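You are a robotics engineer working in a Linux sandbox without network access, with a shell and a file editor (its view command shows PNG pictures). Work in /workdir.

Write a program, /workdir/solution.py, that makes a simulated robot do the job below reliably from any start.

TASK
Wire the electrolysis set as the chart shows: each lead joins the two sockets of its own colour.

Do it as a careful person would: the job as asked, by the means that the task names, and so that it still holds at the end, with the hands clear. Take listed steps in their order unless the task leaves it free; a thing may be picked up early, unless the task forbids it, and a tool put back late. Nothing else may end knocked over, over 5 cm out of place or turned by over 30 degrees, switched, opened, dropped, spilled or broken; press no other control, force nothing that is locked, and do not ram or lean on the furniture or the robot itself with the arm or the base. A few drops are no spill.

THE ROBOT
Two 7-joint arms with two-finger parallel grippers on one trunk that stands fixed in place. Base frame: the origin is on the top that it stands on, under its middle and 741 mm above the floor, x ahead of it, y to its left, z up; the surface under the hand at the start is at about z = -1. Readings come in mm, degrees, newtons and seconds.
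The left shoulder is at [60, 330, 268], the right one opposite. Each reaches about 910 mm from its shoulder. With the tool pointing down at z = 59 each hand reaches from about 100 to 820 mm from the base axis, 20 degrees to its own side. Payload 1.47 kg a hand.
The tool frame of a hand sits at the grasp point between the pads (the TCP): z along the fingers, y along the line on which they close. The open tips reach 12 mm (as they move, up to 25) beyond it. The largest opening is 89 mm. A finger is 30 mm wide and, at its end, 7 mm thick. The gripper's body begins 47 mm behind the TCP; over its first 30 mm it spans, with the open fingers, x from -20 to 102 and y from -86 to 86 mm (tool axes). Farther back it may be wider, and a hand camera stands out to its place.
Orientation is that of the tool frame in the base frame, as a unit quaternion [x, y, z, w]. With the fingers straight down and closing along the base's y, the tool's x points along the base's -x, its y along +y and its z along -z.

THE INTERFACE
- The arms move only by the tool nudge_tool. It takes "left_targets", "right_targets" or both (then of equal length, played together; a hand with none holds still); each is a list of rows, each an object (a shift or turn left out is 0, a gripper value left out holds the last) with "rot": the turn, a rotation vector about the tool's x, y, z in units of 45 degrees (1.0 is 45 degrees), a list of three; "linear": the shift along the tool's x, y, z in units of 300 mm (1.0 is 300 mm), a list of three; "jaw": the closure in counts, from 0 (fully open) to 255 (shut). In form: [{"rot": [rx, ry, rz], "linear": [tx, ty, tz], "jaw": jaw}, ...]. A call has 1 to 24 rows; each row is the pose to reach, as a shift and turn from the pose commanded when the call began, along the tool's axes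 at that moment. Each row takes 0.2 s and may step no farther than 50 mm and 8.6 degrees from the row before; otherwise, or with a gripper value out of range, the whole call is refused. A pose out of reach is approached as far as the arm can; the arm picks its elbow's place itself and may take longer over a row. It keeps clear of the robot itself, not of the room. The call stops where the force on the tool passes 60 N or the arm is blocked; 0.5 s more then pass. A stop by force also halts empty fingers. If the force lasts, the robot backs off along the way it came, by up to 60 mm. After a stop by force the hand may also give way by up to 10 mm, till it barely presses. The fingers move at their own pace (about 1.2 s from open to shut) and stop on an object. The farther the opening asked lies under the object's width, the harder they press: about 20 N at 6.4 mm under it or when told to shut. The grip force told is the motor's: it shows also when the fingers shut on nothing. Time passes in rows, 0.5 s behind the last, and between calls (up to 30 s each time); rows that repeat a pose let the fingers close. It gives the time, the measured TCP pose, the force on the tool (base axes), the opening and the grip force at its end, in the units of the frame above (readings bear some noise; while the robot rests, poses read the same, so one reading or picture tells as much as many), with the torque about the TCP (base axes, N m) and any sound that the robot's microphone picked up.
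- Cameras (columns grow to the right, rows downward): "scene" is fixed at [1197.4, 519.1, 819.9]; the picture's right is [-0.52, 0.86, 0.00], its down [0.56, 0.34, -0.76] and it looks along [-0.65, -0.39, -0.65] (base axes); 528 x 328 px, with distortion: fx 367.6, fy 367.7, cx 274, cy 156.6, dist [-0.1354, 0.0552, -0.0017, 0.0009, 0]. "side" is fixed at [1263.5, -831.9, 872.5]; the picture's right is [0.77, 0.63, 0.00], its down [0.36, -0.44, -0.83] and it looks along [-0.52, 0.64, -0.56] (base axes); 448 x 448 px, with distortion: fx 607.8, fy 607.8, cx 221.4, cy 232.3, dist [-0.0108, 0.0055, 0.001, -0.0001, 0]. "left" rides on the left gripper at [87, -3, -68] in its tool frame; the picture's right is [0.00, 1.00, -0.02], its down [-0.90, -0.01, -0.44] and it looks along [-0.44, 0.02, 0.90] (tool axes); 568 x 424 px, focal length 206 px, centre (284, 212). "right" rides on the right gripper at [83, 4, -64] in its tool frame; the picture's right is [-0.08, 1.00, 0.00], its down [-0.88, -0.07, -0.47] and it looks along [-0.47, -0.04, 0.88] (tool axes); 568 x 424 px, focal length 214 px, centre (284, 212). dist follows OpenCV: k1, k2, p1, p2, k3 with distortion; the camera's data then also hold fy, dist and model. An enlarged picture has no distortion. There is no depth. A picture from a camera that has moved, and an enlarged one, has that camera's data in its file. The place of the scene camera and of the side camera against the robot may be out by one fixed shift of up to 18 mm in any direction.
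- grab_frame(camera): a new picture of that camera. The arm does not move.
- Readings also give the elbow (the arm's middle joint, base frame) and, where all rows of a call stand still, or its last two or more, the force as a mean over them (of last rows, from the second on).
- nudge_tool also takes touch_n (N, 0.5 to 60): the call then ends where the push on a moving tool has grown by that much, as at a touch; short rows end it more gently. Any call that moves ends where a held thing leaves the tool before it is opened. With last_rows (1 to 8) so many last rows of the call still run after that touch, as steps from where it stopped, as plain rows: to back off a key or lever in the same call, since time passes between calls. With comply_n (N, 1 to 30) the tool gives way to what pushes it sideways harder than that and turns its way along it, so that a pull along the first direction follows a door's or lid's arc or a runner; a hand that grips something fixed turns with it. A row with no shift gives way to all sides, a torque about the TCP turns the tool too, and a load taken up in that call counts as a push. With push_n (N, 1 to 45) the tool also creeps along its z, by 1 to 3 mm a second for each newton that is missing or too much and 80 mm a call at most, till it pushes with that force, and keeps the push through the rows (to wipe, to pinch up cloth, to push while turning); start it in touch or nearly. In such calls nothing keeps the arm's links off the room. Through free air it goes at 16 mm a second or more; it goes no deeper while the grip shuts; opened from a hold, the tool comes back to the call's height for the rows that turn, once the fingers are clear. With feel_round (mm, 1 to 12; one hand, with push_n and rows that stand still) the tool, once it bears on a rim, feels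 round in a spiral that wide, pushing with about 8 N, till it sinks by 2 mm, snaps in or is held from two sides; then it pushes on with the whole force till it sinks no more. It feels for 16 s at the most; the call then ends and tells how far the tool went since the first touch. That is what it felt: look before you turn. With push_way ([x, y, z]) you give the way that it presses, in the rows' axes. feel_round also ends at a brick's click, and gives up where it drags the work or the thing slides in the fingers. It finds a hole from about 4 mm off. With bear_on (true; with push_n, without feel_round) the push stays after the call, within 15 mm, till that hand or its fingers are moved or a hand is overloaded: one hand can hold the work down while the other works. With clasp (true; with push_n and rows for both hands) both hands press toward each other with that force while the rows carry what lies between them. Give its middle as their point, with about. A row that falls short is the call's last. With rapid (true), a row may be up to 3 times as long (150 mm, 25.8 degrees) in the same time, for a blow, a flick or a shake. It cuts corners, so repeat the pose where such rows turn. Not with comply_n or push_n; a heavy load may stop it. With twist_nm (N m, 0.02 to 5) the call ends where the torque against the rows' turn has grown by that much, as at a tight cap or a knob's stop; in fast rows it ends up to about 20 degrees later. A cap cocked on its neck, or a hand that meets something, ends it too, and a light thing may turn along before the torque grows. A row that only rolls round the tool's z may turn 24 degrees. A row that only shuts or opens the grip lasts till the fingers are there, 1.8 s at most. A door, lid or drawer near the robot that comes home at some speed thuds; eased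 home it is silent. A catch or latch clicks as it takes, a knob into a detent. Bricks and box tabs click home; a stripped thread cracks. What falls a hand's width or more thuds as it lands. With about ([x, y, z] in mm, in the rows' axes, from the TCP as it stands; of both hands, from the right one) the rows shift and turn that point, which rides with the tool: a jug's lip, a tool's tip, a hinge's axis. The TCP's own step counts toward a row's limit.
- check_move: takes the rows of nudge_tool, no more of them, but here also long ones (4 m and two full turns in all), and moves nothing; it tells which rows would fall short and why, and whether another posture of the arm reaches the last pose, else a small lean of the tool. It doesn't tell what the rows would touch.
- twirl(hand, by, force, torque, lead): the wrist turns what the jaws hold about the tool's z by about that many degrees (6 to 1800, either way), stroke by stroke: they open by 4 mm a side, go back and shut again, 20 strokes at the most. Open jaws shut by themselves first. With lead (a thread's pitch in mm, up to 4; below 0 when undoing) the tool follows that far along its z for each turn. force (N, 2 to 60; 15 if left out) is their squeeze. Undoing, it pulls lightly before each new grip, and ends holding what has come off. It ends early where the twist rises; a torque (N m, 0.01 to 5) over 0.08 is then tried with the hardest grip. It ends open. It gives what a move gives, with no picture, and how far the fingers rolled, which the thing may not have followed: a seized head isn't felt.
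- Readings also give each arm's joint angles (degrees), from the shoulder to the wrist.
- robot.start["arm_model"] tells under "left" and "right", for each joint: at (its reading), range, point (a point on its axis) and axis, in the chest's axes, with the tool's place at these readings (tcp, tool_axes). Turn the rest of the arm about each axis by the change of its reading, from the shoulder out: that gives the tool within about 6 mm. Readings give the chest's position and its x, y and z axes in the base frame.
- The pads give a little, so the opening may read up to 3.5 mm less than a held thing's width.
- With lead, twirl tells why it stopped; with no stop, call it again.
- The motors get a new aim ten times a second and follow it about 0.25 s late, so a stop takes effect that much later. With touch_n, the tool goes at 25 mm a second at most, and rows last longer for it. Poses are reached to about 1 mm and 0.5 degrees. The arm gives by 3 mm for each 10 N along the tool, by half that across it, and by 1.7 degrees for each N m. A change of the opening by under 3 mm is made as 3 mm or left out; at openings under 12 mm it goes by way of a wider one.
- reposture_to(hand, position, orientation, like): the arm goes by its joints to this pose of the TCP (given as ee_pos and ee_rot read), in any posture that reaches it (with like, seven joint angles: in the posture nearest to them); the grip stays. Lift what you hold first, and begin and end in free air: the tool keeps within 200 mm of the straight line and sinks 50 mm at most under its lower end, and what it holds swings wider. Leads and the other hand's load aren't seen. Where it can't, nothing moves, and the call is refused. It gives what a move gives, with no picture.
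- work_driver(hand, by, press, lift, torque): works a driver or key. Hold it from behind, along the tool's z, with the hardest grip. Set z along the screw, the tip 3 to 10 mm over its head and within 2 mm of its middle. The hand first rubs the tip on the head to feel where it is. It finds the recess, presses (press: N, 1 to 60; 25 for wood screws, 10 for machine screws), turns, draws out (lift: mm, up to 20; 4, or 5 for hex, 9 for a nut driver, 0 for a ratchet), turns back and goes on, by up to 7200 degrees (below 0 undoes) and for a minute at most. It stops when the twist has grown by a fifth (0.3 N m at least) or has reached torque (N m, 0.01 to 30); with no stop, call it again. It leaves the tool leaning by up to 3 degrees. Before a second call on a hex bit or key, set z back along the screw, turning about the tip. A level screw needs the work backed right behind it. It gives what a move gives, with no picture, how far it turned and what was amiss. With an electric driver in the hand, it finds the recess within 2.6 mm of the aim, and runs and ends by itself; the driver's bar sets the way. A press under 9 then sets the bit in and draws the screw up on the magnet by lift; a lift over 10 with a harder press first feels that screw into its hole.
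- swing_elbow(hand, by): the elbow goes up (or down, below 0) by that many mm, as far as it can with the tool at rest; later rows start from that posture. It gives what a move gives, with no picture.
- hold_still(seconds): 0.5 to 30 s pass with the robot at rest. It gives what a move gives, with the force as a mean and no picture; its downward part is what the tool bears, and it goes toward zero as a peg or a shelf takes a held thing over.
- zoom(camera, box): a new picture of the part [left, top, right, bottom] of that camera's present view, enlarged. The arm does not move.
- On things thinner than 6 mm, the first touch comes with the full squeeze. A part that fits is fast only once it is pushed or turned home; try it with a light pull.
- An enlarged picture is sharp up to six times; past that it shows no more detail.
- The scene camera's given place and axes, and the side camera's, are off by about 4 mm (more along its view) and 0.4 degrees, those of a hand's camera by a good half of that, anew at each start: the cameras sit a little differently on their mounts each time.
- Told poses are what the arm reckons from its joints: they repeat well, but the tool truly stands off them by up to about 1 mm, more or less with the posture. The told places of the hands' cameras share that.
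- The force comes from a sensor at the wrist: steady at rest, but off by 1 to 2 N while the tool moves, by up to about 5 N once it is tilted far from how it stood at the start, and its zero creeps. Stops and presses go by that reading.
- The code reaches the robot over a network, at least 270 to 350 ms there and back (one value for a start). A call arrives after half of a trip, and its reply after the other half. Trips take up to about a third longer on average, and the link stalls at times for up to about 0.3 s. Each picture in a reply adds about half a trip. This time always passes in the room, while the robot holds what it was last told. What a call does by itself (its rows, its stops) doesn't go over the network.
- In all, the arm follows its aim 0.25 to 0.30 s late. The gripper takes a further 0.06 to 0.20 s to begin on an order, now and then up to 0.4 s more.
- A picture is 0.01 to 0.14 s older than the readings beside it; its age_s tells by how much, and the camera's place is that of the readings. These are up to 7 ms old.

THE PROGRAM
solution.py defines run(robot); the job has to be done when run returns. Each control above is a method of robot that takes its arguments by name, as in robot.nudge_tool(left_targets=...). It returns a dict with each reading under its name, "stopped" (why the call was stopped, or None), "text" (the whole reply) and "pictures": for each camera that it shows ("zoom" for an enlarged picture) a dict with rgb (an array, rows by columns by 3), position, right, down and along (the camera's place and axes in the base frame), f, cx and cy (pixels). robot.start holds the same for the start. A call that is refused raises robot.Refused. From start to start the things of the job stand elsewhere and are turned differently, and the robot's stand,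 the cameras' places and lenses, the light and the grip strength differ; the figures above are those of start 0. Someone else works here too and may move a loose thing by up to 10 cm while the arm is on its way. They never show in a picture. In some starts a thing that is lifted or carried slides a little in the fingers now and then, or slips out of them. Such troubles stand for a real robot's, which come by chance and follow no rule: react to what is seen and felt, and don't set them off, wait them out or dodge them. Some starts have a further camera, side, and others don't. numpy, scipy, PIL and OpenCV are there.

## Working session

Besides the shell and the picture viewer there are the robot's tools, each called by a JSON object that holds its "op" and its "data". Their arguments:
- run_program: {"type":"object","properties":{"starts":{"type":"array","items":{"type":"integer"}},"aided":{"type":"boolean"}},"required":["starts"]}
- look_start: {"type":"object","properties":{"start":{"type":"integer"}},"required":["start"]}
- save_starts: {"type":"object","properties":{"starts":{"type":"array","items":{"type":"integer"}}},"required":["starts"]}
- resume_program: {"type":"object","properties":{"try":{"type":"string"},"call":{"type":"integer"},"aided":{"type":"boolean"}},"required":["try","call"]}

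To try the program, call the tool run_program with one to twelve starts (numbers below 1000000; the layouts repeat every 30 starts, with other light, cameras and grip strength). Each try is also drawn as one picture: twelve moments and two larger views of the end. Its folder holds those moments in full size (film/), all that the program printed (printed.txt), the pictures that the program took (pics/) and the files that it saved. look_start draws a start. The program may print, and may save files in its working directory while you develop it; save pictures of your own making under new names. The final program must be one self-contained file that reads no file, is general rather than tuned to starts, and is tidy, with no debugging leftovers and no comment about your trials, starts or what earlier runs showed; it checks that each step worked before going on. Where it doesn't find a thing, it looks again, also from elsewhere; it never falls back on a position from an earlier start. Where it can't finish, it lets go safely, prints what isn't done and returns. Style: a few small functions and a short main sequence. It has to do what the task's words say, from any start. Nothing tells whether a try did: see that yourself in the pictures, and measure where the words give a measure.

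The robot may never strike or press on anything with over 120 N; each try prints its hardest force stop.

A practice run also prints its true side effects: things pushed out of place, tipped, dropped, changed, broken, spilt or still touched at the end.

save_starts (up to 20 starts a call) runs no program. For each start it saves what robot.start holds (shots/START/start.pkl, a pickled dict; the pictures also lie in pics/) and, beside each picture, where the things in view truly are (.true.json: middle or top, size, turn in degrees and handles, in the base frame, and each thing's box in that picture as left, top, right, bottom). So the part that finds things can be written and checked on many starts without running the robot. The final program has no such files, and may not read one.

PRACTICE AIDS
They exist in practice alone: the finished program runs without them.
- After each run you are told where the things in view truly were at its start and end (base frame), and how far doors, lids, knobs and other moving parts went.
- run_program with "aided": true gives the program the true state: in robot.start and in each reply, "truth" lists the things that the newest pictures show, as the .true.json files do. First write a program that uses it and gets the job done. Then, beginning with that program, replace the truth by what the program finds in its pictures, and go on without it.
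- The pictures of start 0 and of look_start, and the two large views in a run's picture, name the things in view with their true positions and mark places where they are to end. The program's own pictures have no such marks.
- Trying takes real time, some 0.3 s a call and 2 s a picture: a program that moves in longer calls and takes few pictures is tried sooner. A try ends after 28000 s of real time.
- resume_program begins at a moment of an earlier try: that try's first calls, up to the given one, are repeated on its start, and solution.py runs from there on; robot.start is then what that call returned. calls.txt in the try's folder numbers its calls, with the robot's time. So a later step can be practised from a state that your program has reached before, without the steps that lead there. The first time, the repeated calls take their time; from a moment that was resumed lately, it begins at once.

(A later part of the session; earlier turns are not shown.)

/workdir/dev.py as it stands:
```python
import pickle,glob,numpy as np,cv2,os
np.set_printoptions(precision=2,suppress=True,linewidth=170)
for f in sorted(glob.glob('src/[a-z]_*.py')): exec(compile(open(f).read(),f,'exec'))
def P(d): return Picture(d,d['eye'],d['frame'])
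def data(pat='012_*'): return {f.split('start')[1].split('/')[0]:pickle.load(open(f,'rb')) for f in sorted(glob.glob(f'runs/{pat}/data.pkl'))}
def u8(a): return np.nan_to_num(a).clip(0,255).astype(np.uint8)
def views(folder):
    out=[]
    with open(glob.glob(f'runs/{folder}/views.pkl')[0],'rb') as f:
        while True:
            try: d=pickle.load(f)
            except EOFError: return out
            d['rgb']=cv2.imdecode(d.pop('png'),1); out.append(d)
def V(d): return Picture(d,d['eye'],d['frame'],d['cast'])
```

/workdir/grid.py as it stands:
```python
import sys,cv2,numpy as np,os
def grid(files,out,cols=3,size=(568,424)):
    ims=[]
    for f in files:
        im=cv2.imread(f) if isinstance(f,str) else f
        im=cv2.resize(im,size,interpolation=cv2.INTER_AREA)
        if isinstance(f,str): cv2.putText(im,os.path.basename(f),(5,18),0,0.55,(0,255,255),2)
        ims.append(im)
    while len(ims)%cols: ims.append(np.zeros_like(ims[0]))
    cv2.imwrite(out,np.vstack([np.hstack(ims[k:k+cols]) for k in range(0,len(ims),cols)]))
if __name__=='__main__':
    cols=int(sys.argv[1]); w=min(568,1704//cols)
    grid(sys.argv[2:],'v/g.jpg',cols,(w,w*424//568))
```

View /workdir/runs/014_start3/film.png

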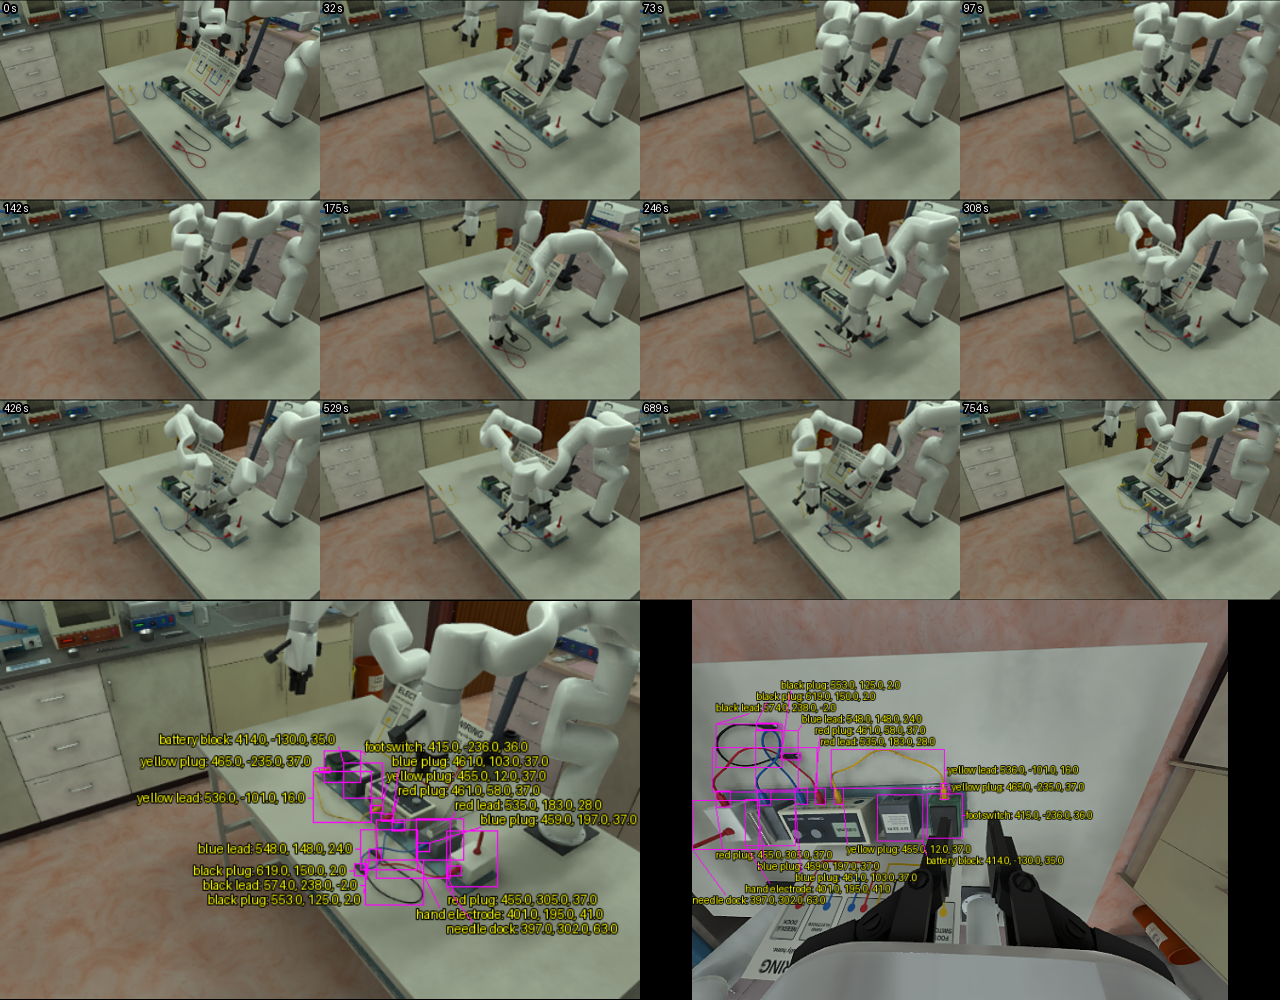

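```bash
cd /workdir && grep -hv "view\|>>.*force on the tool\|push.*False\|snap\|carried\|eased\|fine" runs/014_start0/log.txt | sed 's/  */ /g' | cut -c1-150 | tail -n +44; echo; grep -hv "view\|>>.*force on the tool\|push.*False\|snap\|carried\|eased\|fine" runs/014_start3/log.txt | sed 's/  */ /g' | cut -c1-150; ls -la --time-style=full-iso runs/014_start0 runs/013_start0 | cut -c24-; head -5 runs/014_start0/calls.txt | cut -c1-200
cat > t6.py <<'E'
from dev import *
from grid import grid as G
import sys
W=views(sys.argv[1]); ims=[]
for i,d in enumerate(W):
    if d['tag'] in sys.argv[3:] or str(i) in sys.argv[3:]:
        im=d['rgb'][::-1,::-1,::-1].copy(); cv2.putText(im,f"{i} {d['tag']} {d['t']:.0f}",(5,30),0,1,(0,255,255),2); ims.append(im)
c=int(sys.argv[2]); w=min(568,1680//c)
G(ims,'v/g.jpg',c,(w,w*424//568))
E
python3 t6.py 014_start0 6 inspect plug_in
```

```text
 548 >> left [469.7 144.6 61.1 -4.4 -0.7 -0.2] aim [442.6 146.3 51.4 -4.9 2.8 0.8] stopped in row 4 (right hand): the arm was blocked (hand on ['stops
 548 >> right [343.9 144.1 76.1 86. -35.3 0.7] aim [384.3 134.8 82.7 83.6 -36.3 -2.1] stopped in row 4 (right hand): the arm was blocked (hand on ['st
 550 >> left [469.7 144.6 61.1 -4.2 -0.7 -0.2] aim [469.7 144.6 61.1 -4.4 -0.7 -0.2] ['stops so far: 1']
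 550 >> right [343.9 144.1 76. 85.9 -35.3 0.5] aim [343.9 144.1 76.1 86. -35.3 0.7] ['stops so far: 1']
 552 >> left [469.7 144.6 61.1 -4.2 -0.7 -0.2] aim [469.7 144.6 61.1 -4.3 -0.7 -0.2] ['stops so far: 1']
 552 >> right [343.9 144.1 76. 85.9 -35.3 0.5] aim [343.9 144.1 76. 85.9 -35.3 0.6] ['stops so far: 1']
 553 >> left [469.7 144.6 61.1 -4.2 -0.7 -0.2] aim [469.7 144.6 61.1 -4.2 -0.7 -0.2] ['stops so far: 1']
 553 >> right [343.9 144.1 76. 85.9 -35.3 0.5] aim [343.9 144.1 76. 85.9 -35.3 0.5] ['stops so far: 1']
 556 >> left [568.7 137.9 70.5 -4.2 -0.4 -0.2] aim [569.4 137.1 71.1 -4.2 -0.7 -0.2] ['stops so far: 1']
 558 >> right [359.2 143.2 236.9 85.8 -35.3 0.4] aim [358.9 143. 236. 85.9 -35.3 0.5] ['stops so far: 1']
 562 >> right [ 534.3 -290.3 311.3 -0.1 -8.1 0.4] aim [ 535. -290. 310. 0. -8. 0.] ['stops so far: 1']
 564 >> left [623.2 48.1 65.9 40.7 -0. 0.4] aim [623.8 47.5 66.8 40.7 0. 0. ] ['stops so far: 1']
 567 >> left [622.9 48. 26.3 40.6 -0. 0.4] aim [623.8 47.5 26.8 40.7 0. 0. ] ['stops so far: 1']
 568 >> left [622.9 48. 26.5 40.9 -0. 0.4] aim [623.8 47.5 26.8 40.7 0. 0. ] ['stops so far: 1']
 572 >> left [534.5 230. 309.7 0.2 -8. -0. ] aim [535. 230. 310. 0. -8. 0.] ['stops so far: 1']
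 572 TROUBLE the blue plug did not go home
 572 plug blue 0.9 [686.2 172.5 5.6] 120.0 0.18
 572 plug blue 0.9 [621.2 46.2 5.6] -140.0 0.0
 572 PLAN blue left 5 [621.2 46.2 5.6] -140.0 True
 576 >> left [528.1 176.5 96.2 -4.1 0.2 0.1] aim [529.1 176.3 96.6 -4.3 0. 0. ] ['stops so far: 1']
 578 >> left [522.6 97.3 96.7 -4. 0.1 0.2] aim [523.1 96.5 96.6 -4.3 0. 0. ] ['stops so far: 1']
 578 socket [450.5 145.6 41.4] -3.18 11.18 0.11
 581 >> left [621.4 46.5 116.8 40.1 0. -0.1] aim [621.2 46.2 115.6 40. 0. 0. ] ['stops so far: 1']
 584 >> left [623.6 49.2 93.1 40.1 0.2 0.1] aim [624.3 48.6 93.8 40. 0. 0. ] ['stops so far: 1']
 585 >> left [623.7 48.8 48.8 40.1 0.1 0. ] aim [624.3 48.6 48.8 40. 0. 0. ] ['stops so far: 1']
 589 >> left [624.5 49.5 25.2 40.1 0.1 0. ] aim [624.3 48.6 25.3 40. 0. 0. ] ['stops so far: 1']
 591 >> left [624.4 49.4 25. 40.1 0.1 0. ] aim [624.3 48.6 25.3 40. 0. 0. ] ['stops so far: 1']
 591 grasp left [624.4 49.4 25. 40.1 0.1 0. ] gap 0.3 width 13.3 [ 0. -0.3 0.3]
 593 >> left [624.3 49.1 63.2 40.1 0.1 0. ] aim [624.3 48.6 63.8 40. 0. 0. ] ['stops so far: 1']
 595 >> left [584.8 137.7 69.6 -3.2 0.2 -0.2] aim [585.3 138.1 69.4 -3.2 0. 0. ] ['stops so far: 1']
 600 >> right [574.8 -51. 86.7 -93.4 20.2 0. ] aim [574.7 -51.6 84.4 -93.2 20. 0. ] ['stops so far: 1']
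 602 >> right [ 574.1 -112. 196.2 -93.4 20.3 -0. ] aim [ 574.7 -111.6 194.4 -93.2 20. 0. ] ['stops so far: 1']
 608 >> right [475.6 -89.7 243.2 43.4 1.4 -0.1] aim [475.5 -89.8 241.4 43.2 1.8 0. ] ['stops so far: 1']
 611 >> right [330.5 145.3 123.6 87. -35.5 -0.1] aim [330.7 143.7 121.1 86.8 -35. 0. ] ['stops so far: 1']
 614 >> right [331.2 145.3 78.7 86.9 -35.4 -0.2] aim [330.7 143.7 76.1 86.8 -35. 0. ] ['stops so far: 1']
 618 backed True 13.7 2.32 [-0.6 0.2 0.1]
 620 >> left [494. 142.7 61.5 -3.1 0.2 -0.2] aim [495.4 143.1 60.8 -3.2 0. 0. ] ['stops so far: 1']
 622 >> left [485.6 143.2 61.4 -3.1 0.2 -0.2] aim [486.4 143.6 60.8 -3.2 0. 0. ] ['stops so far: 1']
 624 >> left [483.5 143.3 61.3 -3.1 0.2 -0.2] aim [483.9 143.7 60.8 -3.2 -0.2 0.2] ['stops so far: 1']
 624 >> right [344.3 144.1 78.4 86.9 -35.4 -0.2] aim [344.4 144.2 78.4 86.9 -35.4 -0.2] ['stops so far: 1']
 626 >> left [481.2 143.5 61.2 -3.1 -0.2 0.1] aim [481.4 143.9 60.8 -3.3 -0.3 0.3] ['stops so far: 1']
 626 >> right [344.3 144.1 78.4 86.9 -35.4 -0.2] aim [344.5 144.3 78.4 86.9 -35.4 -0.2] ['stops so far: 1']
 627 >> left [479.2 143.8 61. -3.1 -0.3 0.1] aim [478.9 144. 60.9 -3.4 -0.2 0.2] ['stops so far: 1']
 627 >> right [344.3 144.1 78.4 86.9 -35.4 -0.2] aim [344.5 144.3 78.4 86.9 -35.4 -0.2] ['stops so far: 1']
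 629 >> left [476.8 144.4 61. -3.2 -0. -0.1] aim [476.5 144.4 60.9 -3.4 0.1 0.2] ['stops so far: 1']
 629 >> right [344.3 144.1 78.4 86.9 -35.4 -0.2] aim [344.6 144.4 78.4 86.9 -35.4 -0.2] ['stops so far: 1']
 631 >> left [474.4 144.7 60.9 -3.2 0.1 -0.1] aim [474. 144.8 60.9 -3.4 0.1 0.2] ['stops so far: 1']
 631 >> right [344.3 144.1 78.4 86.9 -35.4 -0.2] aim [344.7 144.5 78.4 86.9 -35.4 -0.2] ['stops so far: 1']
 632 >> left [472.3 144.9 61. -3.1 -0.1 -0.1] aim [471.5 145.2 60.9 -3.4 0. 0.3] ['stops so far: 1']
 632 >> right [344.3 144.6 78.9 86.9 -35.4 -0. ] aim [344.8 144.6 78.4 86.9 -35.4 -0.2] ['stops so far: 1']
 634 >> left [471.1 144.8 61.3 -3.1 -0.3 0.2] aim [469. 145.6 60.7 -3.4 0.1 0.4] ['stops so far: 1']
 634 >> right [344.1 144.4 79.1 87. -35.5 -0.1] aim [344.8 144.3 78. 87. -35.4 -0.3] ['stops so far: 1']
 636 >> left [469.4 145.4 60.9 -3.4 -0. -0.1] aim [466.5 145.7 60.3 -3.5 0.3 0.2] ['stops so far: 1']
 636 >> right [342.9 144.4 78.5 87. -35.4 -0.1] aim [345.1 144.1 77.5 86.9 -35.3 -0.4] ['stops so far: 1']
 638 >> left [469. 145.6 61.1 -3.2 -0.5 -0.1] aim [464. 146. 59.7 -3.3 0.3 0.3] ['stops so far: 1']
 638 >> right [342.8 144.5 78.3 87. -35.1 -0.4] aim [346.2 144. 77.4 86.8 -35.3 -0.5] ['stops so far: 1']
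 639 >> left [468.3 145.7 61.1 -3.1 -0.3 0. ] aim [461.5 146.3 59.1 -3.3 0.7 0.4] ['stops so far: 1']
 639 >> right [342.2 144.6 78.3 87. -35.6 -0.2] aim [347.4 143.7 77.5 86.8 -35.6 -0.3] ['stops so far: 1']
 641 >> left [467.1 145.8 61.3 -3.1 -0.6 0. ] aim [459.1 146.6 58.5 -3.4 0.9 0.4] ['stops so far: 1']
 641 >> right [341.4 144.5 78.3 87.1 -35.1 -0.1] aim [349. 143.4 77.6 86.7 -35.5 -0.3] ['stops so far: 1']
 643 >> left [466.7 146. 61.3 -3.2 -0.2 -0.2] aim [456.6 147. 57.8 -3.4 1.3 0.4] ['stops so far: 1']
 643 >> right [341.2 144.6 78.2 87.1 -35.2 -0.1] aim [351.3 143.2 77.7 86.5 -35.7 -0.4] ['stops so far: 1']
 645 >> left [466.4 146.3 61.3 -3.1 -0.3 -0.2] aim [454.1 147.2 57. -3.4 1.5 0.5] ['stops so far: 1']
 645 >> right [341.1 144.6 78.2 87.4 -35.3 -0.1] aim [353.7 142.9 77.8 86.4 -35.9 -0.5] ['stops so far: 1']
 646 >> left [465.9 146.4 61.5 -3.1 -0.5 0.1] aim [451.6 147.5 56.3 -3.5 1.7 0.7] ['stops so far: 1']
 646 >> right [340.8 144.5 78.2 87. -35.3 0.2] aim [356.2 142.6 78. 86. -35.9 -0.5] ['stops so far: 1']
 648 >> left [465.7 146.5 61.6 -3.1 -0.7 0. ] aim [449.1 147.7 55.4 -3.5 2. 0.6] ['stops so far: 1']
 648 >> right [340.7 144.5 78.2 87.2 -35.6 0.1] aim [358.9 142.4 78.1 86. -36. -0.8] ['stops so far: 1']
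 650 >> left [464.7 147.2 61.6 -3. -0.5 -0.2] aim [446.6 147.8 54.5 -3.6 2.5 0.6] ['stops so far: 1']
 650 >> right [340.2 145.4 78.2 87.2 -35.4 0.1] aim [361.6 142.2 78.3 85.8 -35.9 -1. ] ['stops so far: 1']
 652 >> left [464.4 147.4 61.6 -2.9 -0.3 -0.1] aim [444.1 148.1 53.5 -3.7 2.8 0.7] ['stops so far: 1']
 652 >> right [340. 145.6 78.2 87.1 -35.4 0.1] aim [364.8 141.3 78.4 85.6 -35.9 -1.2] ['stops so far: 1']
 653 >> left [464.2 147.4 61.7 -3.1 -0.3 -0.1] aim [441.6 148.3 52.5 -3.9 3.1 0.8] ['stops so far: 1']
 653 >> right [340. 145.6 78.2 87.4 -35.3 -0. ] aim [368.1 140.2 78.6 85.5 -35.9 -1.5] ['stops so far: 1']
 655 >> left [464.1 147.4 61.6 -3.2 -0.3 0. ] aim [439.1 148.6 51.5 -4. 3.3 0.9] ['stops so far: 1']
 655 >> right [340. 145.7 78.1 87.6 -35.4 -0.3] aim [371.4 139.2 78.7 85.1 -36. -1.6] ['stops so far: 1']
 657 >> left [463.4 147.8 61.8 -3.1 -0.7 -0.1] aim [436.6 148.9 50.5 -4. 3.6 0.9] ['stops so far: 1']
 657 >> right [339.4 145.4 78. 87.2 -35.5 0.1] aim [374.7 138. 78.9 84.6 -36. -1.6] ['stops so far: 1']
 659 >> left [463.6 147.8 61.6 -3.1 -0.2 0. ] aim [446. 148.5 54.5 -3.7 2.1 0.5] ['stops so far: 1']
 659 >> right [339.3 145.5 78. 87.2 -35.5 0.1] aim [362.3 140.6 78.6 85.5 -35.8 -1. ] ['stops so far: 1']
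 661 >> left [464. 147.9 61.5 -2.9 -0.1 -0.1] aim [454.8 148.2 58. -3.4 0.9 0.3] ['stops so far: 1']
 661 >> right [339.1 145.4 78. 87.3 -35.6 0.2] aim [350.8 143.1 78.3 86.4 -35.7 -0.4] ['stops so far: 1']
 663 >> left [464.4 147.8 61.5 -2.9 -0.2 0. ] aim [464. 147.9 61.5 -2.9 -0.1 -0.1] ['stops so far: 1']
 663 >> right [338.9 145.5 79. 87. -35.5 0.4] aim [339.1 145.4 78. 87.3 -35.6 0.2] ['stops so far: 1']
 665 >> left [564. 142.1 71.9 -2.9 -0. -0.1] aim [563.8 142.4 71.5 -2.9 -0.1 -0.1] ['stops so far: 1']
 667 >> right [353.4 144.3 239.2 87. -35.5 0.2] aim [354.1 144.6 238. 87.3 -35.6 0.2] ['stops so far: 1']
 671 >> right [ 534.1 -289.5 311.6 0. -8. -0.1] aim [ 535. -290. 310. 0. -8. 0.] ['stops so far: 1']
 673 >> left [586.7 101. 66.4 41.8 0.3 -0.1] aim [586.2 101.2 66.8 41.8 0. 0. ] ['stops so far: 1']
 676 >> left [585.6 100.5 27. 41.8 0.3 -0.1] aim [586.2 101.2 26.8 41.8 0. 0. ] ['stops so far: 1']
 678 >> left [586.3 100.8 26.8 41.8 0.3 -0.1] aim [586.2 101.2 26.8 41.8 0. 0. ] ['stops so far: 1']
 681 >> left [534.9 230.9 309.5 0.2 -7.9 -0.2] aim [535. 230. 310. 0. -8. 0.] ['stops so far: 1']
 681 TROUBLE the blue plug did not go home
 681 plug yellow 0.89 [ 655. -337.5 5.6] -80.0 0.0
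 681 plug yellow 0.86 [ 572.5 -337.5 5.6] -100.0 0.0
 681 PLAN yellow right 0 [ 572.5 -337.5 5.6] -100.0 True
 685 >> right [ 493.8 -244.9 98.5 -5.5 0.1 -0.1] aim [ 493.9 -245.4 96.6 -5.4 0. 0. ] ['stops so far: 1']
 687 >> right [ 501.4 -165.6 98.2 -5.6 0.1 -0.2] aim [ 501.4 -165.8 96.6 -5.4 0. 0. ] ['stops so far: 1']
 687 socket [ 426. -198.1 41.2] -6.34 11.06 0.1
 691 >> right [ 572.3 -337. 118. 80.2 0.2 -0.1] aim [ 572.5 -337.5 115.6 80. 0. 0. ] ['stops so far: 1']
 694 >> right [ 573.9 -333. 95.7 75.9 0.1 -0.2] aim [ 574.5 -332.7 93.8 76. 0. 0. ] ['stops so far: 1']
 695 >> right [ 573.9 -332.3 51.2 75.9 0.1 -0.2] aim [ 574.5 -332.7 48.8 76. 0. 0. ] ['stops so far: 1']
 700 >> right [ 573.9 -332.3 25.1 75.9 -0.1 0.1] aim [ 574.5 -332.7 25.1 76. 0. 0. ] ['stops so far: 1']
 702 >> right [ 574.6 -332.2 24.8 75.9 -0.1 0.1] aim [ 574.5 -332.7 25.1 76. 0. 0. ] ['stops so far: 1']
 702 grasp right [ 574.6 -332.2 24.8 75.9 -0.1 0.1] gap 0.1 width 13.3 [0.3 0.1 0.1]
 703 >> right [ 574.7 -332.6 64.3 75.9 -0.1 0.1] aim [ 574.5 -332.7 63.8 76. 0. 0. ] ['stops so far: 1']
 706 >> right [ 560.1 -212.8 69.5 -6.4 -0. -0.1] aim [ 560.2 -213.1 69.2 -6.3 0. 0. ] ['stops so far: 1']
 711 >> left [582.3 -25. 85.3 83.8 20.1 -0.1] aim [581.2 -24.2 84.2 83.7 20. 0. ] ['stops so far: 1']
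 714 >> left [581.6 35.6 195.9 83.8 20.3 -0.2] aim [581.2 35.8 194.2 83.7 20. 0. ] ['stops so far: 1']
 719 >> left [456.9 49.1 233.5 -52.6 1.4 -0.2] aim [456.5 49.2 233. -52.7 1.8 0. ] ['stops so far: 1']
 723 >> left [ 310.2 -177.1 113.5 -96.1 -35.3 -0.1] aim [ 309.1 -176.6 111.8 -96.3 -35. 0. ] ['stops so far: 1']
 726 >> left [ 309.8 -177.8 69.7 -96.1 -35.2 -0. ] aim [ 309.1 -176.6 66.8 -96.3 -35. 0. ] ['stops so far: 1']
 729 backed True 10.73 2.76 [-0.8 -0.3 0.2]
 731 >> right [ 486.3 -205.2 60.1 -6.3 -0. -0.1] aim [ 486.7 -204.9 60.4 -6.3 0. 0. ] ['stops so far: 1']
 733 >> right [ 477.8 -203.8 60.7 -6.3 -0. -0.1] aim [ 477.7 -203.9 60.4 -6.3 0. 0. ] ['stops so far: 1']
 734 >> right [ 474.8 -203.7 60.4 -6.3 -0. -0.1] aim [ 475.2 -203.6 60.4 -6.4 0. 0.1] ['stops so far: 1']
 734 >> left [ 319.3 -178.8 69.5 -96.1 -35.2 -0. ] aim [ 319.7 -178.7 69.6 -96.1 -35.2 -0. ] ['stops so far: 1']
 736 >> right [ 473.5 -203.5 60.4 -6.3 -0. -0.1] aim [ 472.7 -203.4 60.4 -6.4 0. 0.2] ['stops so far: 1']
 736 >> left [ 319.3 -178.8 69.5 -96.1 -35.2 -0. ] aim [ 320. -178.6 69.7 -96.1 -35.2 -0. ] ['stops so far: 1']
 738 >> right [ 470.2 -202.6 60.4 -6.3 -0. -0.1] aim [ 470.3 -203.1 60.4 -6.4 0. 0.2] ['stops so far: 1']
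 738 >> left [ 319.8 -178.4 69.5 -96.1 -35.2 -0. ] aim [ 320.3 -178.5 69.7 -96.1 -35.2 -0. ] ['stops so far: 1']
 740 >> right [ 467.6 -202.9 60.3 -6.3 -0. -0.1] aim [ 467.8 -202.8 60.4 -6.4 0. 0.3] ['stops so far: 1']
 740 >> left [ 319.8 -178.4 69.5 -96.1 -35.2 -0. ] aim [ 320.2 -178.8 69.8 -96.1 -35.2 -0. ] ['stops so far: 1']
 741 >> right [ 464.7 -202.6 60.4 -6.3 0.1 -0.1] aim [ 465.3 -202.7 60.5 -6.5 0. 0.4] ['stops so far: 1']
 741 >> left [ 319.9 -178.3 69.5 -96.1 -35.2 -0. ] aim [ 320.1 -179. 69.9 -96.1 -35.2 -0. ] ['stops so far: 1']
 743 >> right [ 462.7 -202.5 60.6 -6.3 0. 0.6] aim [ 462.8 -202.6 60.5 -6.5 -0.1 0.5] ['stops so far: 1']
 743 >> left [ 319.7 -179.8 69.4 -96.1 -35.2 -0. ] aim [ 320. -179.3 70. -96.1 -35.2 -0. ] ['stops so far: 1']
 745 >> right [ 460.6 -202. 60.8 -6.2 -0.1 -0.1] aim [ 460.3 -202.3 60.5 -6.5 -0.1 0.1] ['stops so far: 1']
 745 >> left [ 319.4 -178.7 69.4 -96.1 -35.2 -0. ] aim [ 320. -178.5 70.1 -96.1 -35.2 -0. ] ['stops so far: 1']
 746 >> right [ 457.6 -202.1 60.6 -6.3 -0. -0.1] aim [ 457.8 -202.1 60.5 -6.6 0. 0.2] ['stops so far: 1']
 746 >> left [ 319.1 -178.9 70.4 -96.1 -35.3 -0.1] aim [ 320.2 -178.5 70.3 -96.1 -35.2 -0. ] ['stops so far: 1']
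 748 >> right [ 455.4 -201.7 60.8 -6.2 -0.1 -0.1] aim [ 455.3 -201.9 60.5 -6.7 0. 0.2] ['stops so far: 1']
 748 >> left [ 319.1 -178.8 70.3 -96.1 -35.2 -0. ] aim [ 320.7 -178.3 69.7 -96.1 -35.1 0.1] ['stops so far: 1']
 750 >> right [ 453.6 -202. 60.8 -6.8 0. 0.3] aim [ 452.8 -201.7 60.6 -6.8 0.1 0.3] ['stops so far: 1']
 750 >> left [ 319.1 -178.8 70.2 -96.1 -35.2 -0. ] aim [ 321.1 -178.2 69.1 -96.1 -35.1 0.1] ['stops so far: 1']
 752 >> right [ 452. -202. 60.9 -6.4 -0.2 0.1] aim [ 450.3 -201.5 60.4 -6.5 0.1 0.1] ['stops so far: 1']
 752 >> left [ 318.7 -178.6 68.3 -96.2 -35.2 -0.1] aim [ 321.6 -178.2 68.7 -96.1 -35.1 0.1] ['stops so far: 1']
 753 >> right [ 450.6 -201.5 60.8 -6.3 -0.1 0. ] aim [ 447.8 -201.2 60. -6.4 0.2 -0. ] ['stops so far: 1']
 753 >> left [ 318.4 -178.1 68.3 -96.2 -35.1 -0.3] aim [ 322.3 -178.2 69.7 -96. -35.1 0.1] ['stops so far: 1']
 755 >> right [ 447.9 -201.4 60.9 -6.3 -0.1 0.1] aim [ 445.3 -201.1 59.8 -6.4 0.3 -0. ] ['stops so far: 1']
 755 >> left [ 318.4 -178.8 68.6 -96.3 -35.1 0.1] aim [ 323.3 -178.7 70.6 -96. -35.2 0.4] ['stops so far: 1']
 757 >> right [ 444.9 -201. 60.8 -6.4 -0.1 -0.2] aim [ 442.8 -200.9 59.8 -6.5 0.4 -0.1] ['stops so far: 1']
 757 >> left [ 318.5 -179. 69.3 -96.2 -35.3 -0.1] aim [ 324.3 -178.6 71.4 -95.8 -35.3 0.3] ['stops so far: 1']
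 758 push 6.29 short -1.26 off -0.8 0.3 [ 6.2 -1.2 -0.7] [-8. 1.4 0. ] 13.3 True
 761 >> right [ 442.8 -200.8 60.6 -6.5 -0.1 -0.1] aim [ 441.2 -200.8 60.1 -6.4 0.3 -0. ] ['stops so far: 1']
 761 >> left [ 319.1 -178.3 69.3 -96.2 -35.2 -0.3] aim [ 322.9 -178.5 70.9 -95.9 -35.2 0.2] ['stops so far: 1']
 763 >> right [ 442.5 -200.7 60.6 -6.5 -0.1 -0.2] aim [ 442. -200.8 60.4 -6.5 0.1 -0.1] ['stops so far: 1']
 763 >> left [ 318.7 -178.3 68.9 -96.2 -35.2 -0.1] aim [ 321. -178.4 70.1 -96. -35.2 -0.1] ['stops so far: 1']
 764 >> right [ 442.5 -200.7 60.6 -6.5 -0.1 -0.2] aim [ 442.5 -200.7 60.6 -6.5 -0.1 -0.2] ['stops so far: 1']
 764 >> left [ 318.2 -178.9 68.8 -96.2 -35.2 -0.1] aim [ 318.7 -178.3 68.9 -96.2 -35.2 -0.1] ['stops so far: 1']
 766 >> right [ 442.5 -200.7 60.5 -6.5 -0.1 -0.2] aim [ 442.5 -200.7 60.6 -6.5 -0.1 -0.2] ['stops so far: 1']
 768 >> right [ 444.9 -200.3 85.4 -6.5 -0.1 -0.2] aim [ 445.5 -201. 85.6 -6.5 -0.1 -0.2] ['stops so far: 1']
 770 >> right [ 544.7 -211.4 94.9 -6.4 -0. -0.2] aim [ 544.9 -212.1 95.6 -6.5 -0.1 -0.2] ['stops so far: 1']
 772 >> left [ 332.8 -179.1 228.5 -96.1 -35.1 -0.1] aim [ 333.6 -180. 228.9 -96.2 -35.2 -0.1] ['stops so far: 1']
 777 >> left [535.4 229.8 308.1 0. -7.9 -0.1] aim [535. 230. 310. 0. -8. 0.] ['stops so far: 1']
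 779 >> right [ 534.5 -289.2 311.1 0.2 -8.1 -0. ] aim [ 535. -290. 310. 0. -8. 0.] ['stops so far: 1']
 779 plug yellow 0.91 [ 653.8 -340. 5.6] -80.0 0.0
 779 PLAN yellow right 3 [ 653.8 -340. 5.6] -80.0 True
 784 >> right [517.1 2.8 96. -5.4 -0.2 -0.2] aim [517.9 1.6 96.6 -5.4 0. 0. ] ['stops so far: 1']
 786 >> right [525.2 80.9 95.6 -5.4 0.1 -0.2] aim [525.4 81.2 96.6 -5.4 0. 0. ] ['stops so far: 1']
 786 socket [444.1 55.6 41.3] -2.57 11.06 0.12
 791 >> right [ 653.7 -339.3 115.3 100.2 0.1 0.2] aim [ 653.8 -340. 115.6 100. 0. 0. ] ['stops so far: 1']
 793 >> right [ 654.1 -333.5 94.4 100.2 0.2 0.1] aim [ 654.2 -334.6 93.8 100. 0. 0. ] ['stops so far: 1']
 795 >> right [ 654.2 -334.3 48.9 100.2 0.1 0.2] aim [ 654.2 -334.6 48.8 100. 0. 0. ] ['stops so far: 1']
 799 >> right [ 654. -333.9 24.9 100.2 0.2 0.1] aim [ 654.2 -334.6 25.1 100. 0. 0. ] ['stops so far: 1']
 801 >> right [ 654. -333.9 24.9 99.7 0.2 0.1] aim [ 654.2 -334.6 25.1 100. 0. 0. ] ['stops so far: 1']
 801 grasp right [ 654. -333.9 24.9 99.7 0.2 0.1] gap 0.1 width 13.3 [-0.1 0. 0.3]
 802 >> right [ 654.1 -334.4 64. 99.7 0.2 0.1] aim [ 654.2 -334.6 63.8 100. 0. 0. ] ['stops so far: 1']
 807 >> right [579.7 50. 68.9 -2.6 -0.3 0.1] aim [579. 49.6 69.3 -2.6 0. 0. ] ['stops so far: 1']
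 812 >> left [587.6 238.6 82.9 87.4 20. 0.1] aim [587.5 239.4 84.3 87.4 20. 0. ] ['stops so far: 1']
 815 >> left [587.2 299.1 192.7 87.4 20. 0.1] aim [587.5 299.4 194.3 87.4 20. 0. ] ['stops so far: 1']
 820 >> left [472.4 297.7 240.3 -49. 1.6 0. ] aim [472.6 298.4 241.2 -48.9 1.8 0. ] ['stops so far: 1']
 824 >> left [326.1 68.7 120. -92.6 -34.9 -0. ] aim [326.1 69.4 120.9 -92.6 -35. 0. ] ['stops so far: 1']
 827 >> left [326. 69.3 74.9 -92.6 -34.8 -0.1] aim [326.1 69.4 75.9 -92.6 -35. 0. ] ['stops so far: 1']
 830 backed True 7.85 -0.92 [-0.3 -0.3 0.2]
 832 >> right [504.9 53. 59.8 -2.5 -0.3 0.2] aim [505.1 52.9 60.6 -2.6 0. 0. ] ['stops so far: 1']
 833 >> right [496.9 53.9 60. -2.5 -0.3 0.2] aim [496.1 53.3 60.6 -2.6 0. 0. ] ['stops so far: 1']
 835 >> right [494.5 54.3 59.7 -2.5 -0. -0.1] aim [493.6 53.4 60.6 -2.6 0.2 -0.2] ['stops so far: 1']
 835 >> left [333.8 68.4 74.9 -92.6 -34.7 -0. ] aim [333.9 68.4 75. -92.6 -34.7 -0. ] ['stops so far: 1']
 837 >> right [492.1 54.1 59.9 -2.5 -0. -0.1] aim [491.1 53.5 60.6 -2.6 0.2 -0.1] ['stops so far: 1']
 837 >> left [333.8 68.4 75. -92.6 -34.7 -0. ] aim [334. 68.4 75.1 -92.6 -34.7 -0. ] ['stops so far: 1']
 839 >> right [489.5 54.4 59.9 -2.5 -0. -0.1] aim [488.6 53.7 60.7 -2.7 0.2 -0. ] ['stops so far: 1']
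 839 >> left [333.8 68.4 75. -92.6 -34.7 -0. ] aim [334. 68.4 75.1 -92.6 -34.7 -0. ] ['stops so far: 1']
 840 >> right [486.6 54.1 60.6 -2.4 -0. -0.2] aim [486.1 53.8 60.7 -2.7 0.2 0.1] ['stops so far: 1']
 840 >> left [333.8 68.4 75. -92.6 -34.7 -0. ] aim [334.1 68.4 75.1 -92.6 -34.7 -0. ] ['stops so far: 1']
 842 >> right [483.9 53.7 60.6 -2.7 -0.1 0.3] aim [483.6 53.8 60.8 -2.8 0.2 0.2] ['stops so far: 1']
 842 >> left [333.8 68.4 75. -92.6 -34.7 -0. ] aim [334.2 68.4 75.1 -92.6 -34.7 -0. ] ['stops so far: 1']
 844 >> right [482.1 53.8 60.8 -2.6 -0.2 0.3] aim [481.1 53.6 61. -2.7 0.3 -0. ] ['stops so far: 1']
 844 >> left [334.3 68.8 75.2 -92.6 -34.7 -0. ] aim [334.3 68.4 75.1 -92.6 -34.7 -0. ] ['stops so far: 1']
 846 >> right [479.5 53.7 60.1 -2.6 0.1 -0. ] aim [478.6 53.6 61. -2.6 0.5 -0.3] ['stops so far: 1']
 846 >> left [333.6 68.4 75.2 -92.6 -34.7 -0. ] aim [334. 68.1 74.9 -92.6 -34.7 -0. ] ['stops so far: 1']
 847 >> right [477.2 54. 60.4 -2.6 0.2 -0. ] aim [476.1 53.7 61.1 -2.6 0.4 -0.2] ['stops so far: 1']
 847 >> left [333.6 68.4 75.3 -92.6 -34.7 -0. ] aim [334.2 68.1 74.8 -92.6 -34.7 -0. ] ['stops so far: 1']
 849 >> right [473.9 54. 60.6 -2.6 0.2 -0. ] aim [473.6 53.7 61.2 -2.5 0.2 -0.2] ['stops so far: 1']
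 849 >> left [333.8 68.5 75. -92.7 -34.8 0.1] aim [334.4 68.1 74.5 -92.6 -34.7 -0. ] ['stops so far: 1']
 851 >> right [472.2 54.3 61.1 -2.7 -0.5 -0.1] aim [471.1 53.9 61.3 -2.5 0.1 -0.2] ['stops so far: 1']
 851 >> left [333.9 68.5 75. -92.7 -34.8 0.1] aim [334.5 68. 74.5 -92.6 -34.7 -0.1] ['stops so far: 1']
 852 >> right [470.9 54.2 60.6 -2.3 0. 0.1] aim [468.6 54.2 61.4 -2.4 0.4 -0.2] ['stops so far: 1']
 852 >> left [333.8 68.5 75. -92.7 -34.7 0.1] aim [334.5 68. 74.5 -92.6 -34.6 -0.2] ['stops so far: 1']
 854 >> right [468.7 54.3 60.5 -2.6 -0. -0.2] aim [466.1 54.5 61.3 -2.6 0.4 -0.2] ['stops so far: 1']
 854 >> left [334.3 68. 75.3 -92.7 -34.8 0.1] aim [334.6 67.9 74.5 -92.6 -34.7 -0.2] ['stops so far: 1']
 856 >> right [466.1 54.6 60.9 -2.6 -0. -0.2] aim [463.6 54.8 61.2 -2.5 0.4 -0.1] ['stops so far: 1']
 856 >> left [334.3 67.9 75.2 -92.6 -34.8 0. ] aim [334.3 68.2 74.3 -92.5 -34.6 -0.3] ['stops so far: 1']
 858 >> right [464.3 54.3 60.6 -2.6 0. 0.2] aim [461.1 55. 61.1 -2.5 0.4 0.1] ['stops so far: 1']
 858 >> left [333.9 68.3 75.1 -92.7 -34.8 0.1] aim [334. 68.6 74.2 -92.6 -34.6 -0.4] ['stops so far: 1']
 859 >> right [462.4 54.4 60.7 -2.7 -0.1 0.3] aim [458.6 55.3 61.1 -2.4 0.4 -0.1] ['stops so far: 1']
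 859 >> left [333.8 68.4 75.1 -92.7 -34.8 0.1] aim [334. 68.6 74.1 -92.6 -34.5 -0.4] ['stops so far: 1']
 861 push 8.13 short -1.5 off -0.26 0.32 [ 8.2 1.4 -0.2] [-2.2 -0.7 4.1] 13.3 True
 864 >> right [461.3 54.6 60.9 -2.7 -0.4 -0.4] aim [458. 55.2 61.1 -2.4 0.2 -0.3] ['stops so far: 1']
 864 >> left [333.6 68.5 75.1 -92.3 -34.4 -0.5] aim [333.9 68.6 74.4 -92.5 -34.5 -0.5] ['stops so far: 1']
 865 >> right [461.4 54.7 60.8 -2.7 -0.4 -0.3] aim [459.6 54.9 61. -2.6 -0.1 -0.4] ['stops so far: 1']
 865 >> left [333.4 68.7 75.1 -92.2 -34.6 -0.7] aim [333.8 68.5 74.8 -92.4 -34.4 -0.5] ['stops so far: 1']
 867 >> right [461.5 54.8 60.8 -2.6 -0.4 -0.3] aim [461.4 54.7 60.8 -2.7 -0.4 -0.3] ['stops so far: 1']
 867 >> left [333.7 68.6 75.2 -92.2 -34.6 -0.7] aim [333.4 68.7 75.1 -92.2 -34.6 -0.7] ['stops so far: 1']
 869 >> right [461.9 54.3 60.7 -2.6 -0.5 -0.4] aim [461.4 54.7 60.8 -2.7 -0.4 -0.3] ['stops so far: 1']
 871 >> right [464.5 55. 84.6 -2.6 -0.9 -0.1] aim [464.4 54.6 85.8 -2.7 -0.4 -0.3] ['stops so far: 1']
 873 >> right [564.6 51.2 94.9 -2.6 -0.8 -0.2] aim [564.3 50.1 95.8 -2.7 -0.4 -0.3] ['stops so far: 1']
 875 >> left [348.2 69.8 235.2 -92.1 -34.5 -0.8] aim [348.4 68. 235.1 -92.2 -34.6 -0.7] ['stops so far: 1']
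 880 >> left [535.3 231.8 308.7 0.1 -7.8 -0.1] aim [535. 230. 310. 0. -8. 0.] ['stops so far: 1']
 883 >> right [ 533.9 -290.6 308.8 -0.1 -8.5 0.4] aim [ 535. -290. 310. 0. -8. 0.] ['stops so far: 1']

 64 plug black 0.86 [625. 135. 1.8] -80.0 0.0
 64 plug black 0.83 [555. 123.8 1.8] -90.0 0.0
 64 PLAN black right 2 [555. 123.8 1.8] -90.0 True
 70 socket [459.9 -34.6 35.7] 1.92 11.02 0.07
 74 >> right [552. 108.5 170.3 78.6 0. 0. ] aim [555. 123.8 111.8 90. 0. 0. ] []
 76 >> right [552. 108.3 170.4 78.4 0. 0. ] aim [553.3 130.2 90. 92. 0. 0. ] []
 77 >> right [552. 108.3 170.4 78.4 0. 0. ] aim [553.3 130.2 45. 92. 0. 0. ] []
 78 >> right [551.5 108. 167.8 78.4 0. 0. ] aim [552.4 115.2 121.5 82.6 0. 0. ] []
 80 >> right [551.5 108.1 168. 78.4 0. 0. ] aim [553.3 130.2 169. 92. 0. 0. ] []
 81 grasp right [551.5 108.1 167.9 78.9 0. 0. ] gap 147.8 width 0.0 [ 0. 0.1 -0.1]
 82 >> right [551.5 108.1 167.9 78.9 0. 0. ] aim [553.3 130.2 60. 92. 0. 0. ] []
 82 TROUBLE the black plug is not in the fingers
 87 plug black 0.86 [625. 135. 1.8] -80.0 0.0
 87 plug black 0.84 [555. 122.5 1.8] -90.0 0.0
 87 PLAN black right 2 [555. 122.5 1.8] -90.0 True
 94 socket [460. -34.6 35.9] 1.9 11.01 0.04
 97 >> right [552. 109.1 170.4 78.7 -0.1 0.1] aim [555. 122.5 111.8 90. 0. 0. ] []
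 100 >> right [552.5 108.7 168.7 79.1 0. 0.2] aim [553.3 130. 90. 92. 0. 0. ] []
 101 >> right [552.5 108.7 168.6 79.1 0. 0.2] aim [553.3 130. 45. 92. 0. 0. ] []
 102 >> right [552.5 108.7 168.6 79.1 0. 0.2] aim [552.8 115.5 119.5 83.2 0. 0.1] []
 103 >> right [552.5 108.7 168.6 79.1 0. 0.2] aim [553.3 130. 169.8 92. 0. 0. ] []
 105 grasp right [552.5 108.7 168.5 79.1 0. 0.2] gap 148.6 width 0.0 [0.1 0. 0. ]
 106 >> right [552.5 108.7 168.5 79.1 0. 0.2] aim [553.3 130. 60. 92. 0. 0. ] []
 106 TROUBLE the black plug is not in the fingers
 110 plug black 0.86 [625. 135. 1.8] -80.0 0.0
 110 plug black 0.83 [555. 122.5 1.8] -90.0 0.0
 110 PLAN black right 2 [555. 122.5 1.8] -90.0 True
 116 socket [459.8 -34.6 35.9] 1.79 11.03 0.03
 119 >> right [551.4 107.9 170.1 79.1 0. 0. ] aim [555. 122.5 111.8 90. 0. 0. ] []
 122 >> right [551.5 107.7 170.2 79. 0. 0. ] aim [553.3 130. 90. 92. 0. 0. ] []
 123 >> right [551.5 107.7 170.2 79. 0. 0. ] aim [553.3 130. 45. 92. 0. 0. ] []
 124 >> right [552.1 108.5 169.7 79. 0. 0. ] aim [552.1 114.7 121.4 83. 0. 0. ] []
 125 >> right [551.9 108.5 169.6 79. 0. 0. ] aim [553.3 130. 170.9 92. 0. 0. ] []
 127 grasp right [551.9 108.4 169.5 79. 0. 0. ] gap 149.7 width 0.0 [ 0.1 -0.1 -0.3]
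 128 >> right [551.9 108.4 169.5 79. 0. 0. ] aim [553.3 130. 60. 92. 0. 0. ] []
 128 TROUBLE the black plug is not in the fingers
 132 plug black 0.86 [625. 135. 1.8] -80.0 0.0
 132 plug black 0.85 [553.8 123.8 1.8] -90.0 0.0
 132 PLAN black right 2 [553.8 123.8 1.8] -90.0 True
 138 socket [459.8 -34.5 35.9] 1.8 11.02 0.03
 142 >> right [550.2 107.4 169.1 77.9 -0. -0.2] aim [553.8 123.8 111.8 90. 0. 0. ] []
 144 >> right [550.1 107.3 169. 77.8 -0. -0.2] aim [553.5 130.2 90. 92. 0. 0. ] []
 145 >> right [550. 107.3 167.9 77.8 -0. -0.2] aim [553.5 130.2 45. 92. 0. 0. ] []
 146 >> right [550. 107.3 168. 77.8 -0. -0.2] aim [551.1 114.6 119. 82.3 -0. -0.1] []
 147 >> right [550. 107.3 168. 77.8 -0. -0.2] aim [553.5 130.2 169.2 92. 0. 0. ] []
 149 grasp right [550. 107.3 168. 77.8 -0. -0.2] gap 148.0 width 0.0 [0.2 0.1 0.2]
 150 >> right [550. 107.3 168. 77.8 -0. -0.2] aim [553.5 130.2 60. 92. 0. 0. ] []
 150 TROUBLE the black plug is not in the fingers
 154 plug red 0.91 [688.8 205. 1.8] -70.0 0.01
 154 plug red 0.88 [662.5 192.5 1.8] -80.0 0.02
 154 PLAN red left 7 [662.5 192.5 1.8] -80.0 True
 160 socket [449.5 301.5 35.8] 1.83 11.05 0.06
 175 grasp left [661.4 197.9 25.1 95.9 -0.1 0.2] gap 4.0 width 13.2 [-0.1 0.6 -0.2]
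 204 backed True 12.39 -0.91 [-0.8 0.6 0. ]
 233 push 28.52 short -0.98 off 2.4 1.33 [28.5 1.2 -5.5] [-30.2 -0.4 2.8] 13.2 True
 253 plug red 0.92 [657.5 211.2 1.8] -50.0 0.0
 253 PLAN red left 4 [657.5 211.2 1.8] -50.0 True
 259 socket [457.9 57.1 36.6] 2.05 11.0 0.04
 273 grasp left [653.8 215.5 21.7 127.5 0.1 -0.1] gap 0.7 width 13.2 [-0.3 0.8 0.1]
 301 backed True 10.54 -0.26 [-0.7 0.3 0.2]
 326 push 19.93 short -3.75 off 2.18 0.08 [19.9 1.3 -2.4] [-18.9 -4. 1.4] 13.2 True
 348 plug blue 0.86 [ 526.2 -355. 1.8] -120.0 0.0
 348 plug blue 0.85 [ 491.2 -335. 1.8] -120.0 0.0
 348 PLAN blue right 5 [ 491.2 -335. 1.8] -120.0 True
 355 >> right [528. 126.2 93.7 1.6 -0.2 -0.1] aim [526.8 144.1 92.8 1.7 0. 0. ] []
 355 socket [450.8 104.2 35. ] 2.75 11.09 0.04
 369 grasp right [ 493. -330.4 20.9 64.2 0. 0.2] gap 0.2 width 13.2 [0.4 0.4 0.2]
 402 backed True 13.32 -0.05 [-0.8 0.6 -0.3]
 424 push 16.13 short 0.29 off -0.34 1.89 [16. 3. -0.9] [-11.5 -2.5 4.1] 13.2 True
 444 plug blue 0.86 [611.2 -88.8 1.8] -100.0 0.0
 444 PLAN blue left 6 [611.2 -88.8 1.8] -100.0 True
 450 socket [451.7 196.4 35.9] 1.89 11.02 0.03
 465 grasp left [612.9 -83.2 21.4 84.1 -0.3 -0.3] gap 0.7 width 13.2 [-0.4 0.9 -0.3]
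 494 backed True 11.77 -0.47 [-0.2 0.9 0.3]
 518 push 18.16 short -1.82 off 0.71 0.77 [18.1 2. -1.8] [-20.1 -2.9 1.2] 13.2 True
 538 plug yellow 0.9 [ 640. -351.2 1.8] -110.0 0.0
 538 plug yellow 0.87 [ 695. -390. 1.8] -100.0 0.0
 538 PLAN yellow right 0 [ 640. -351.2 1.8] -110.0 True
 544 socket [ 464.2 -233. 35.6] 1.79 10.99 0.04
 558 grasp right [ 640.9 -347. 21.2 71.8 0. 0.2] gap 0.2 width 13.2 [0.4 0.6 0.2]
 586 backed True 12.23 -1.89 [-1.6 0.5 -0.4]
 621 push 17.29 short -2.57 off -1.68 0.75 [17.3 -0.2 -0.5] [-25. 0.2 3. ] 13.2 True
 641 plug yellow 0.86 [ 690. -381.2 1.8] -70.0 0.0
 641 PLAN yellow right 3 [ 690. -381.2 1.8] -70.0 True
 648 socket [454.1 12.9 35.6] 2.98 11.02 0.06
 664 grasp right [ 687.2 -375.2 21.2 103.8 -0.2 -0. ] gap 0.2 width 13.2 [ 0.9 0.5 -0.2]
 696 backed True 11.23 -0.06 [-1.2 0.1 0.1]
 732 push 19.42 short -1.84 off -1.56 1.08 [19.4 0.8 0.4] [-22.3 4.5 15.4] 13.2 True


nt     4096 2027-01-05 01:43:07.971437812 +0000 .
nt     4096 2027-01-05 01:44:15.867440675 +0000 ..
nt     1793 1970-01-01 00:00:00.000000000 +0000 calls.txt
nt     4096 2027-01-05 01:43:07.939437810 +0000 film
nt  1526572 1970-01-01 00:00:00.000000000 +0000 film.png
nt     2090 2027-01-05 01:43:00.823437510 +0000 log.txt
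nt     4096 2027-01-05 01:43:00.811062961 +0000 pics
nt        0 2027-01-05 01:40:28.071431067 +0000 printed.txt
nt     1230 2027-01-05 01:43:00.830110684 +0000 sockets.pkl
nt    18806 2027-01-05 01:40:27.794650885 +0000 solution.py
nt 11933375 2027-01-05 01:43:00.823437510 +0000 views.pkl



nt     4096 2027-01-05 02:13:19.519514220 +0000 .
nt     4096 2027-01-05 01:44:15.867440675 +0000 ..
nt     9510 1970-01-01 00:00:00.000000000 +0000 calls.txt
nt     4096 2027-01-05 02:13:19.483514218 +0000 film
nt  1592125 1970-01-01 00:00:00.000000000 +0000 film.png
nt    46411 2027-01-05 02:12:52.923513098 +0000 log.txt
nt    12288 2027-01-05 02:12:52.909513968 +0000 pics
nt        9 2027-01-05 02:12:53.015513102 +0000 printed.txt
nt    27171 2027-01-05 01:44:15.876343661 +0000 solution.py
nt 25233558 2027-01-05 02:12:52.923513098 +0000 views.pkl
1 1.4 s nudge_tool
2 4.5 s nudge_tool
3 9.5 s nudge_tool
4 11.4 s nudge_tool
5 17.2 s nudge_tool
```

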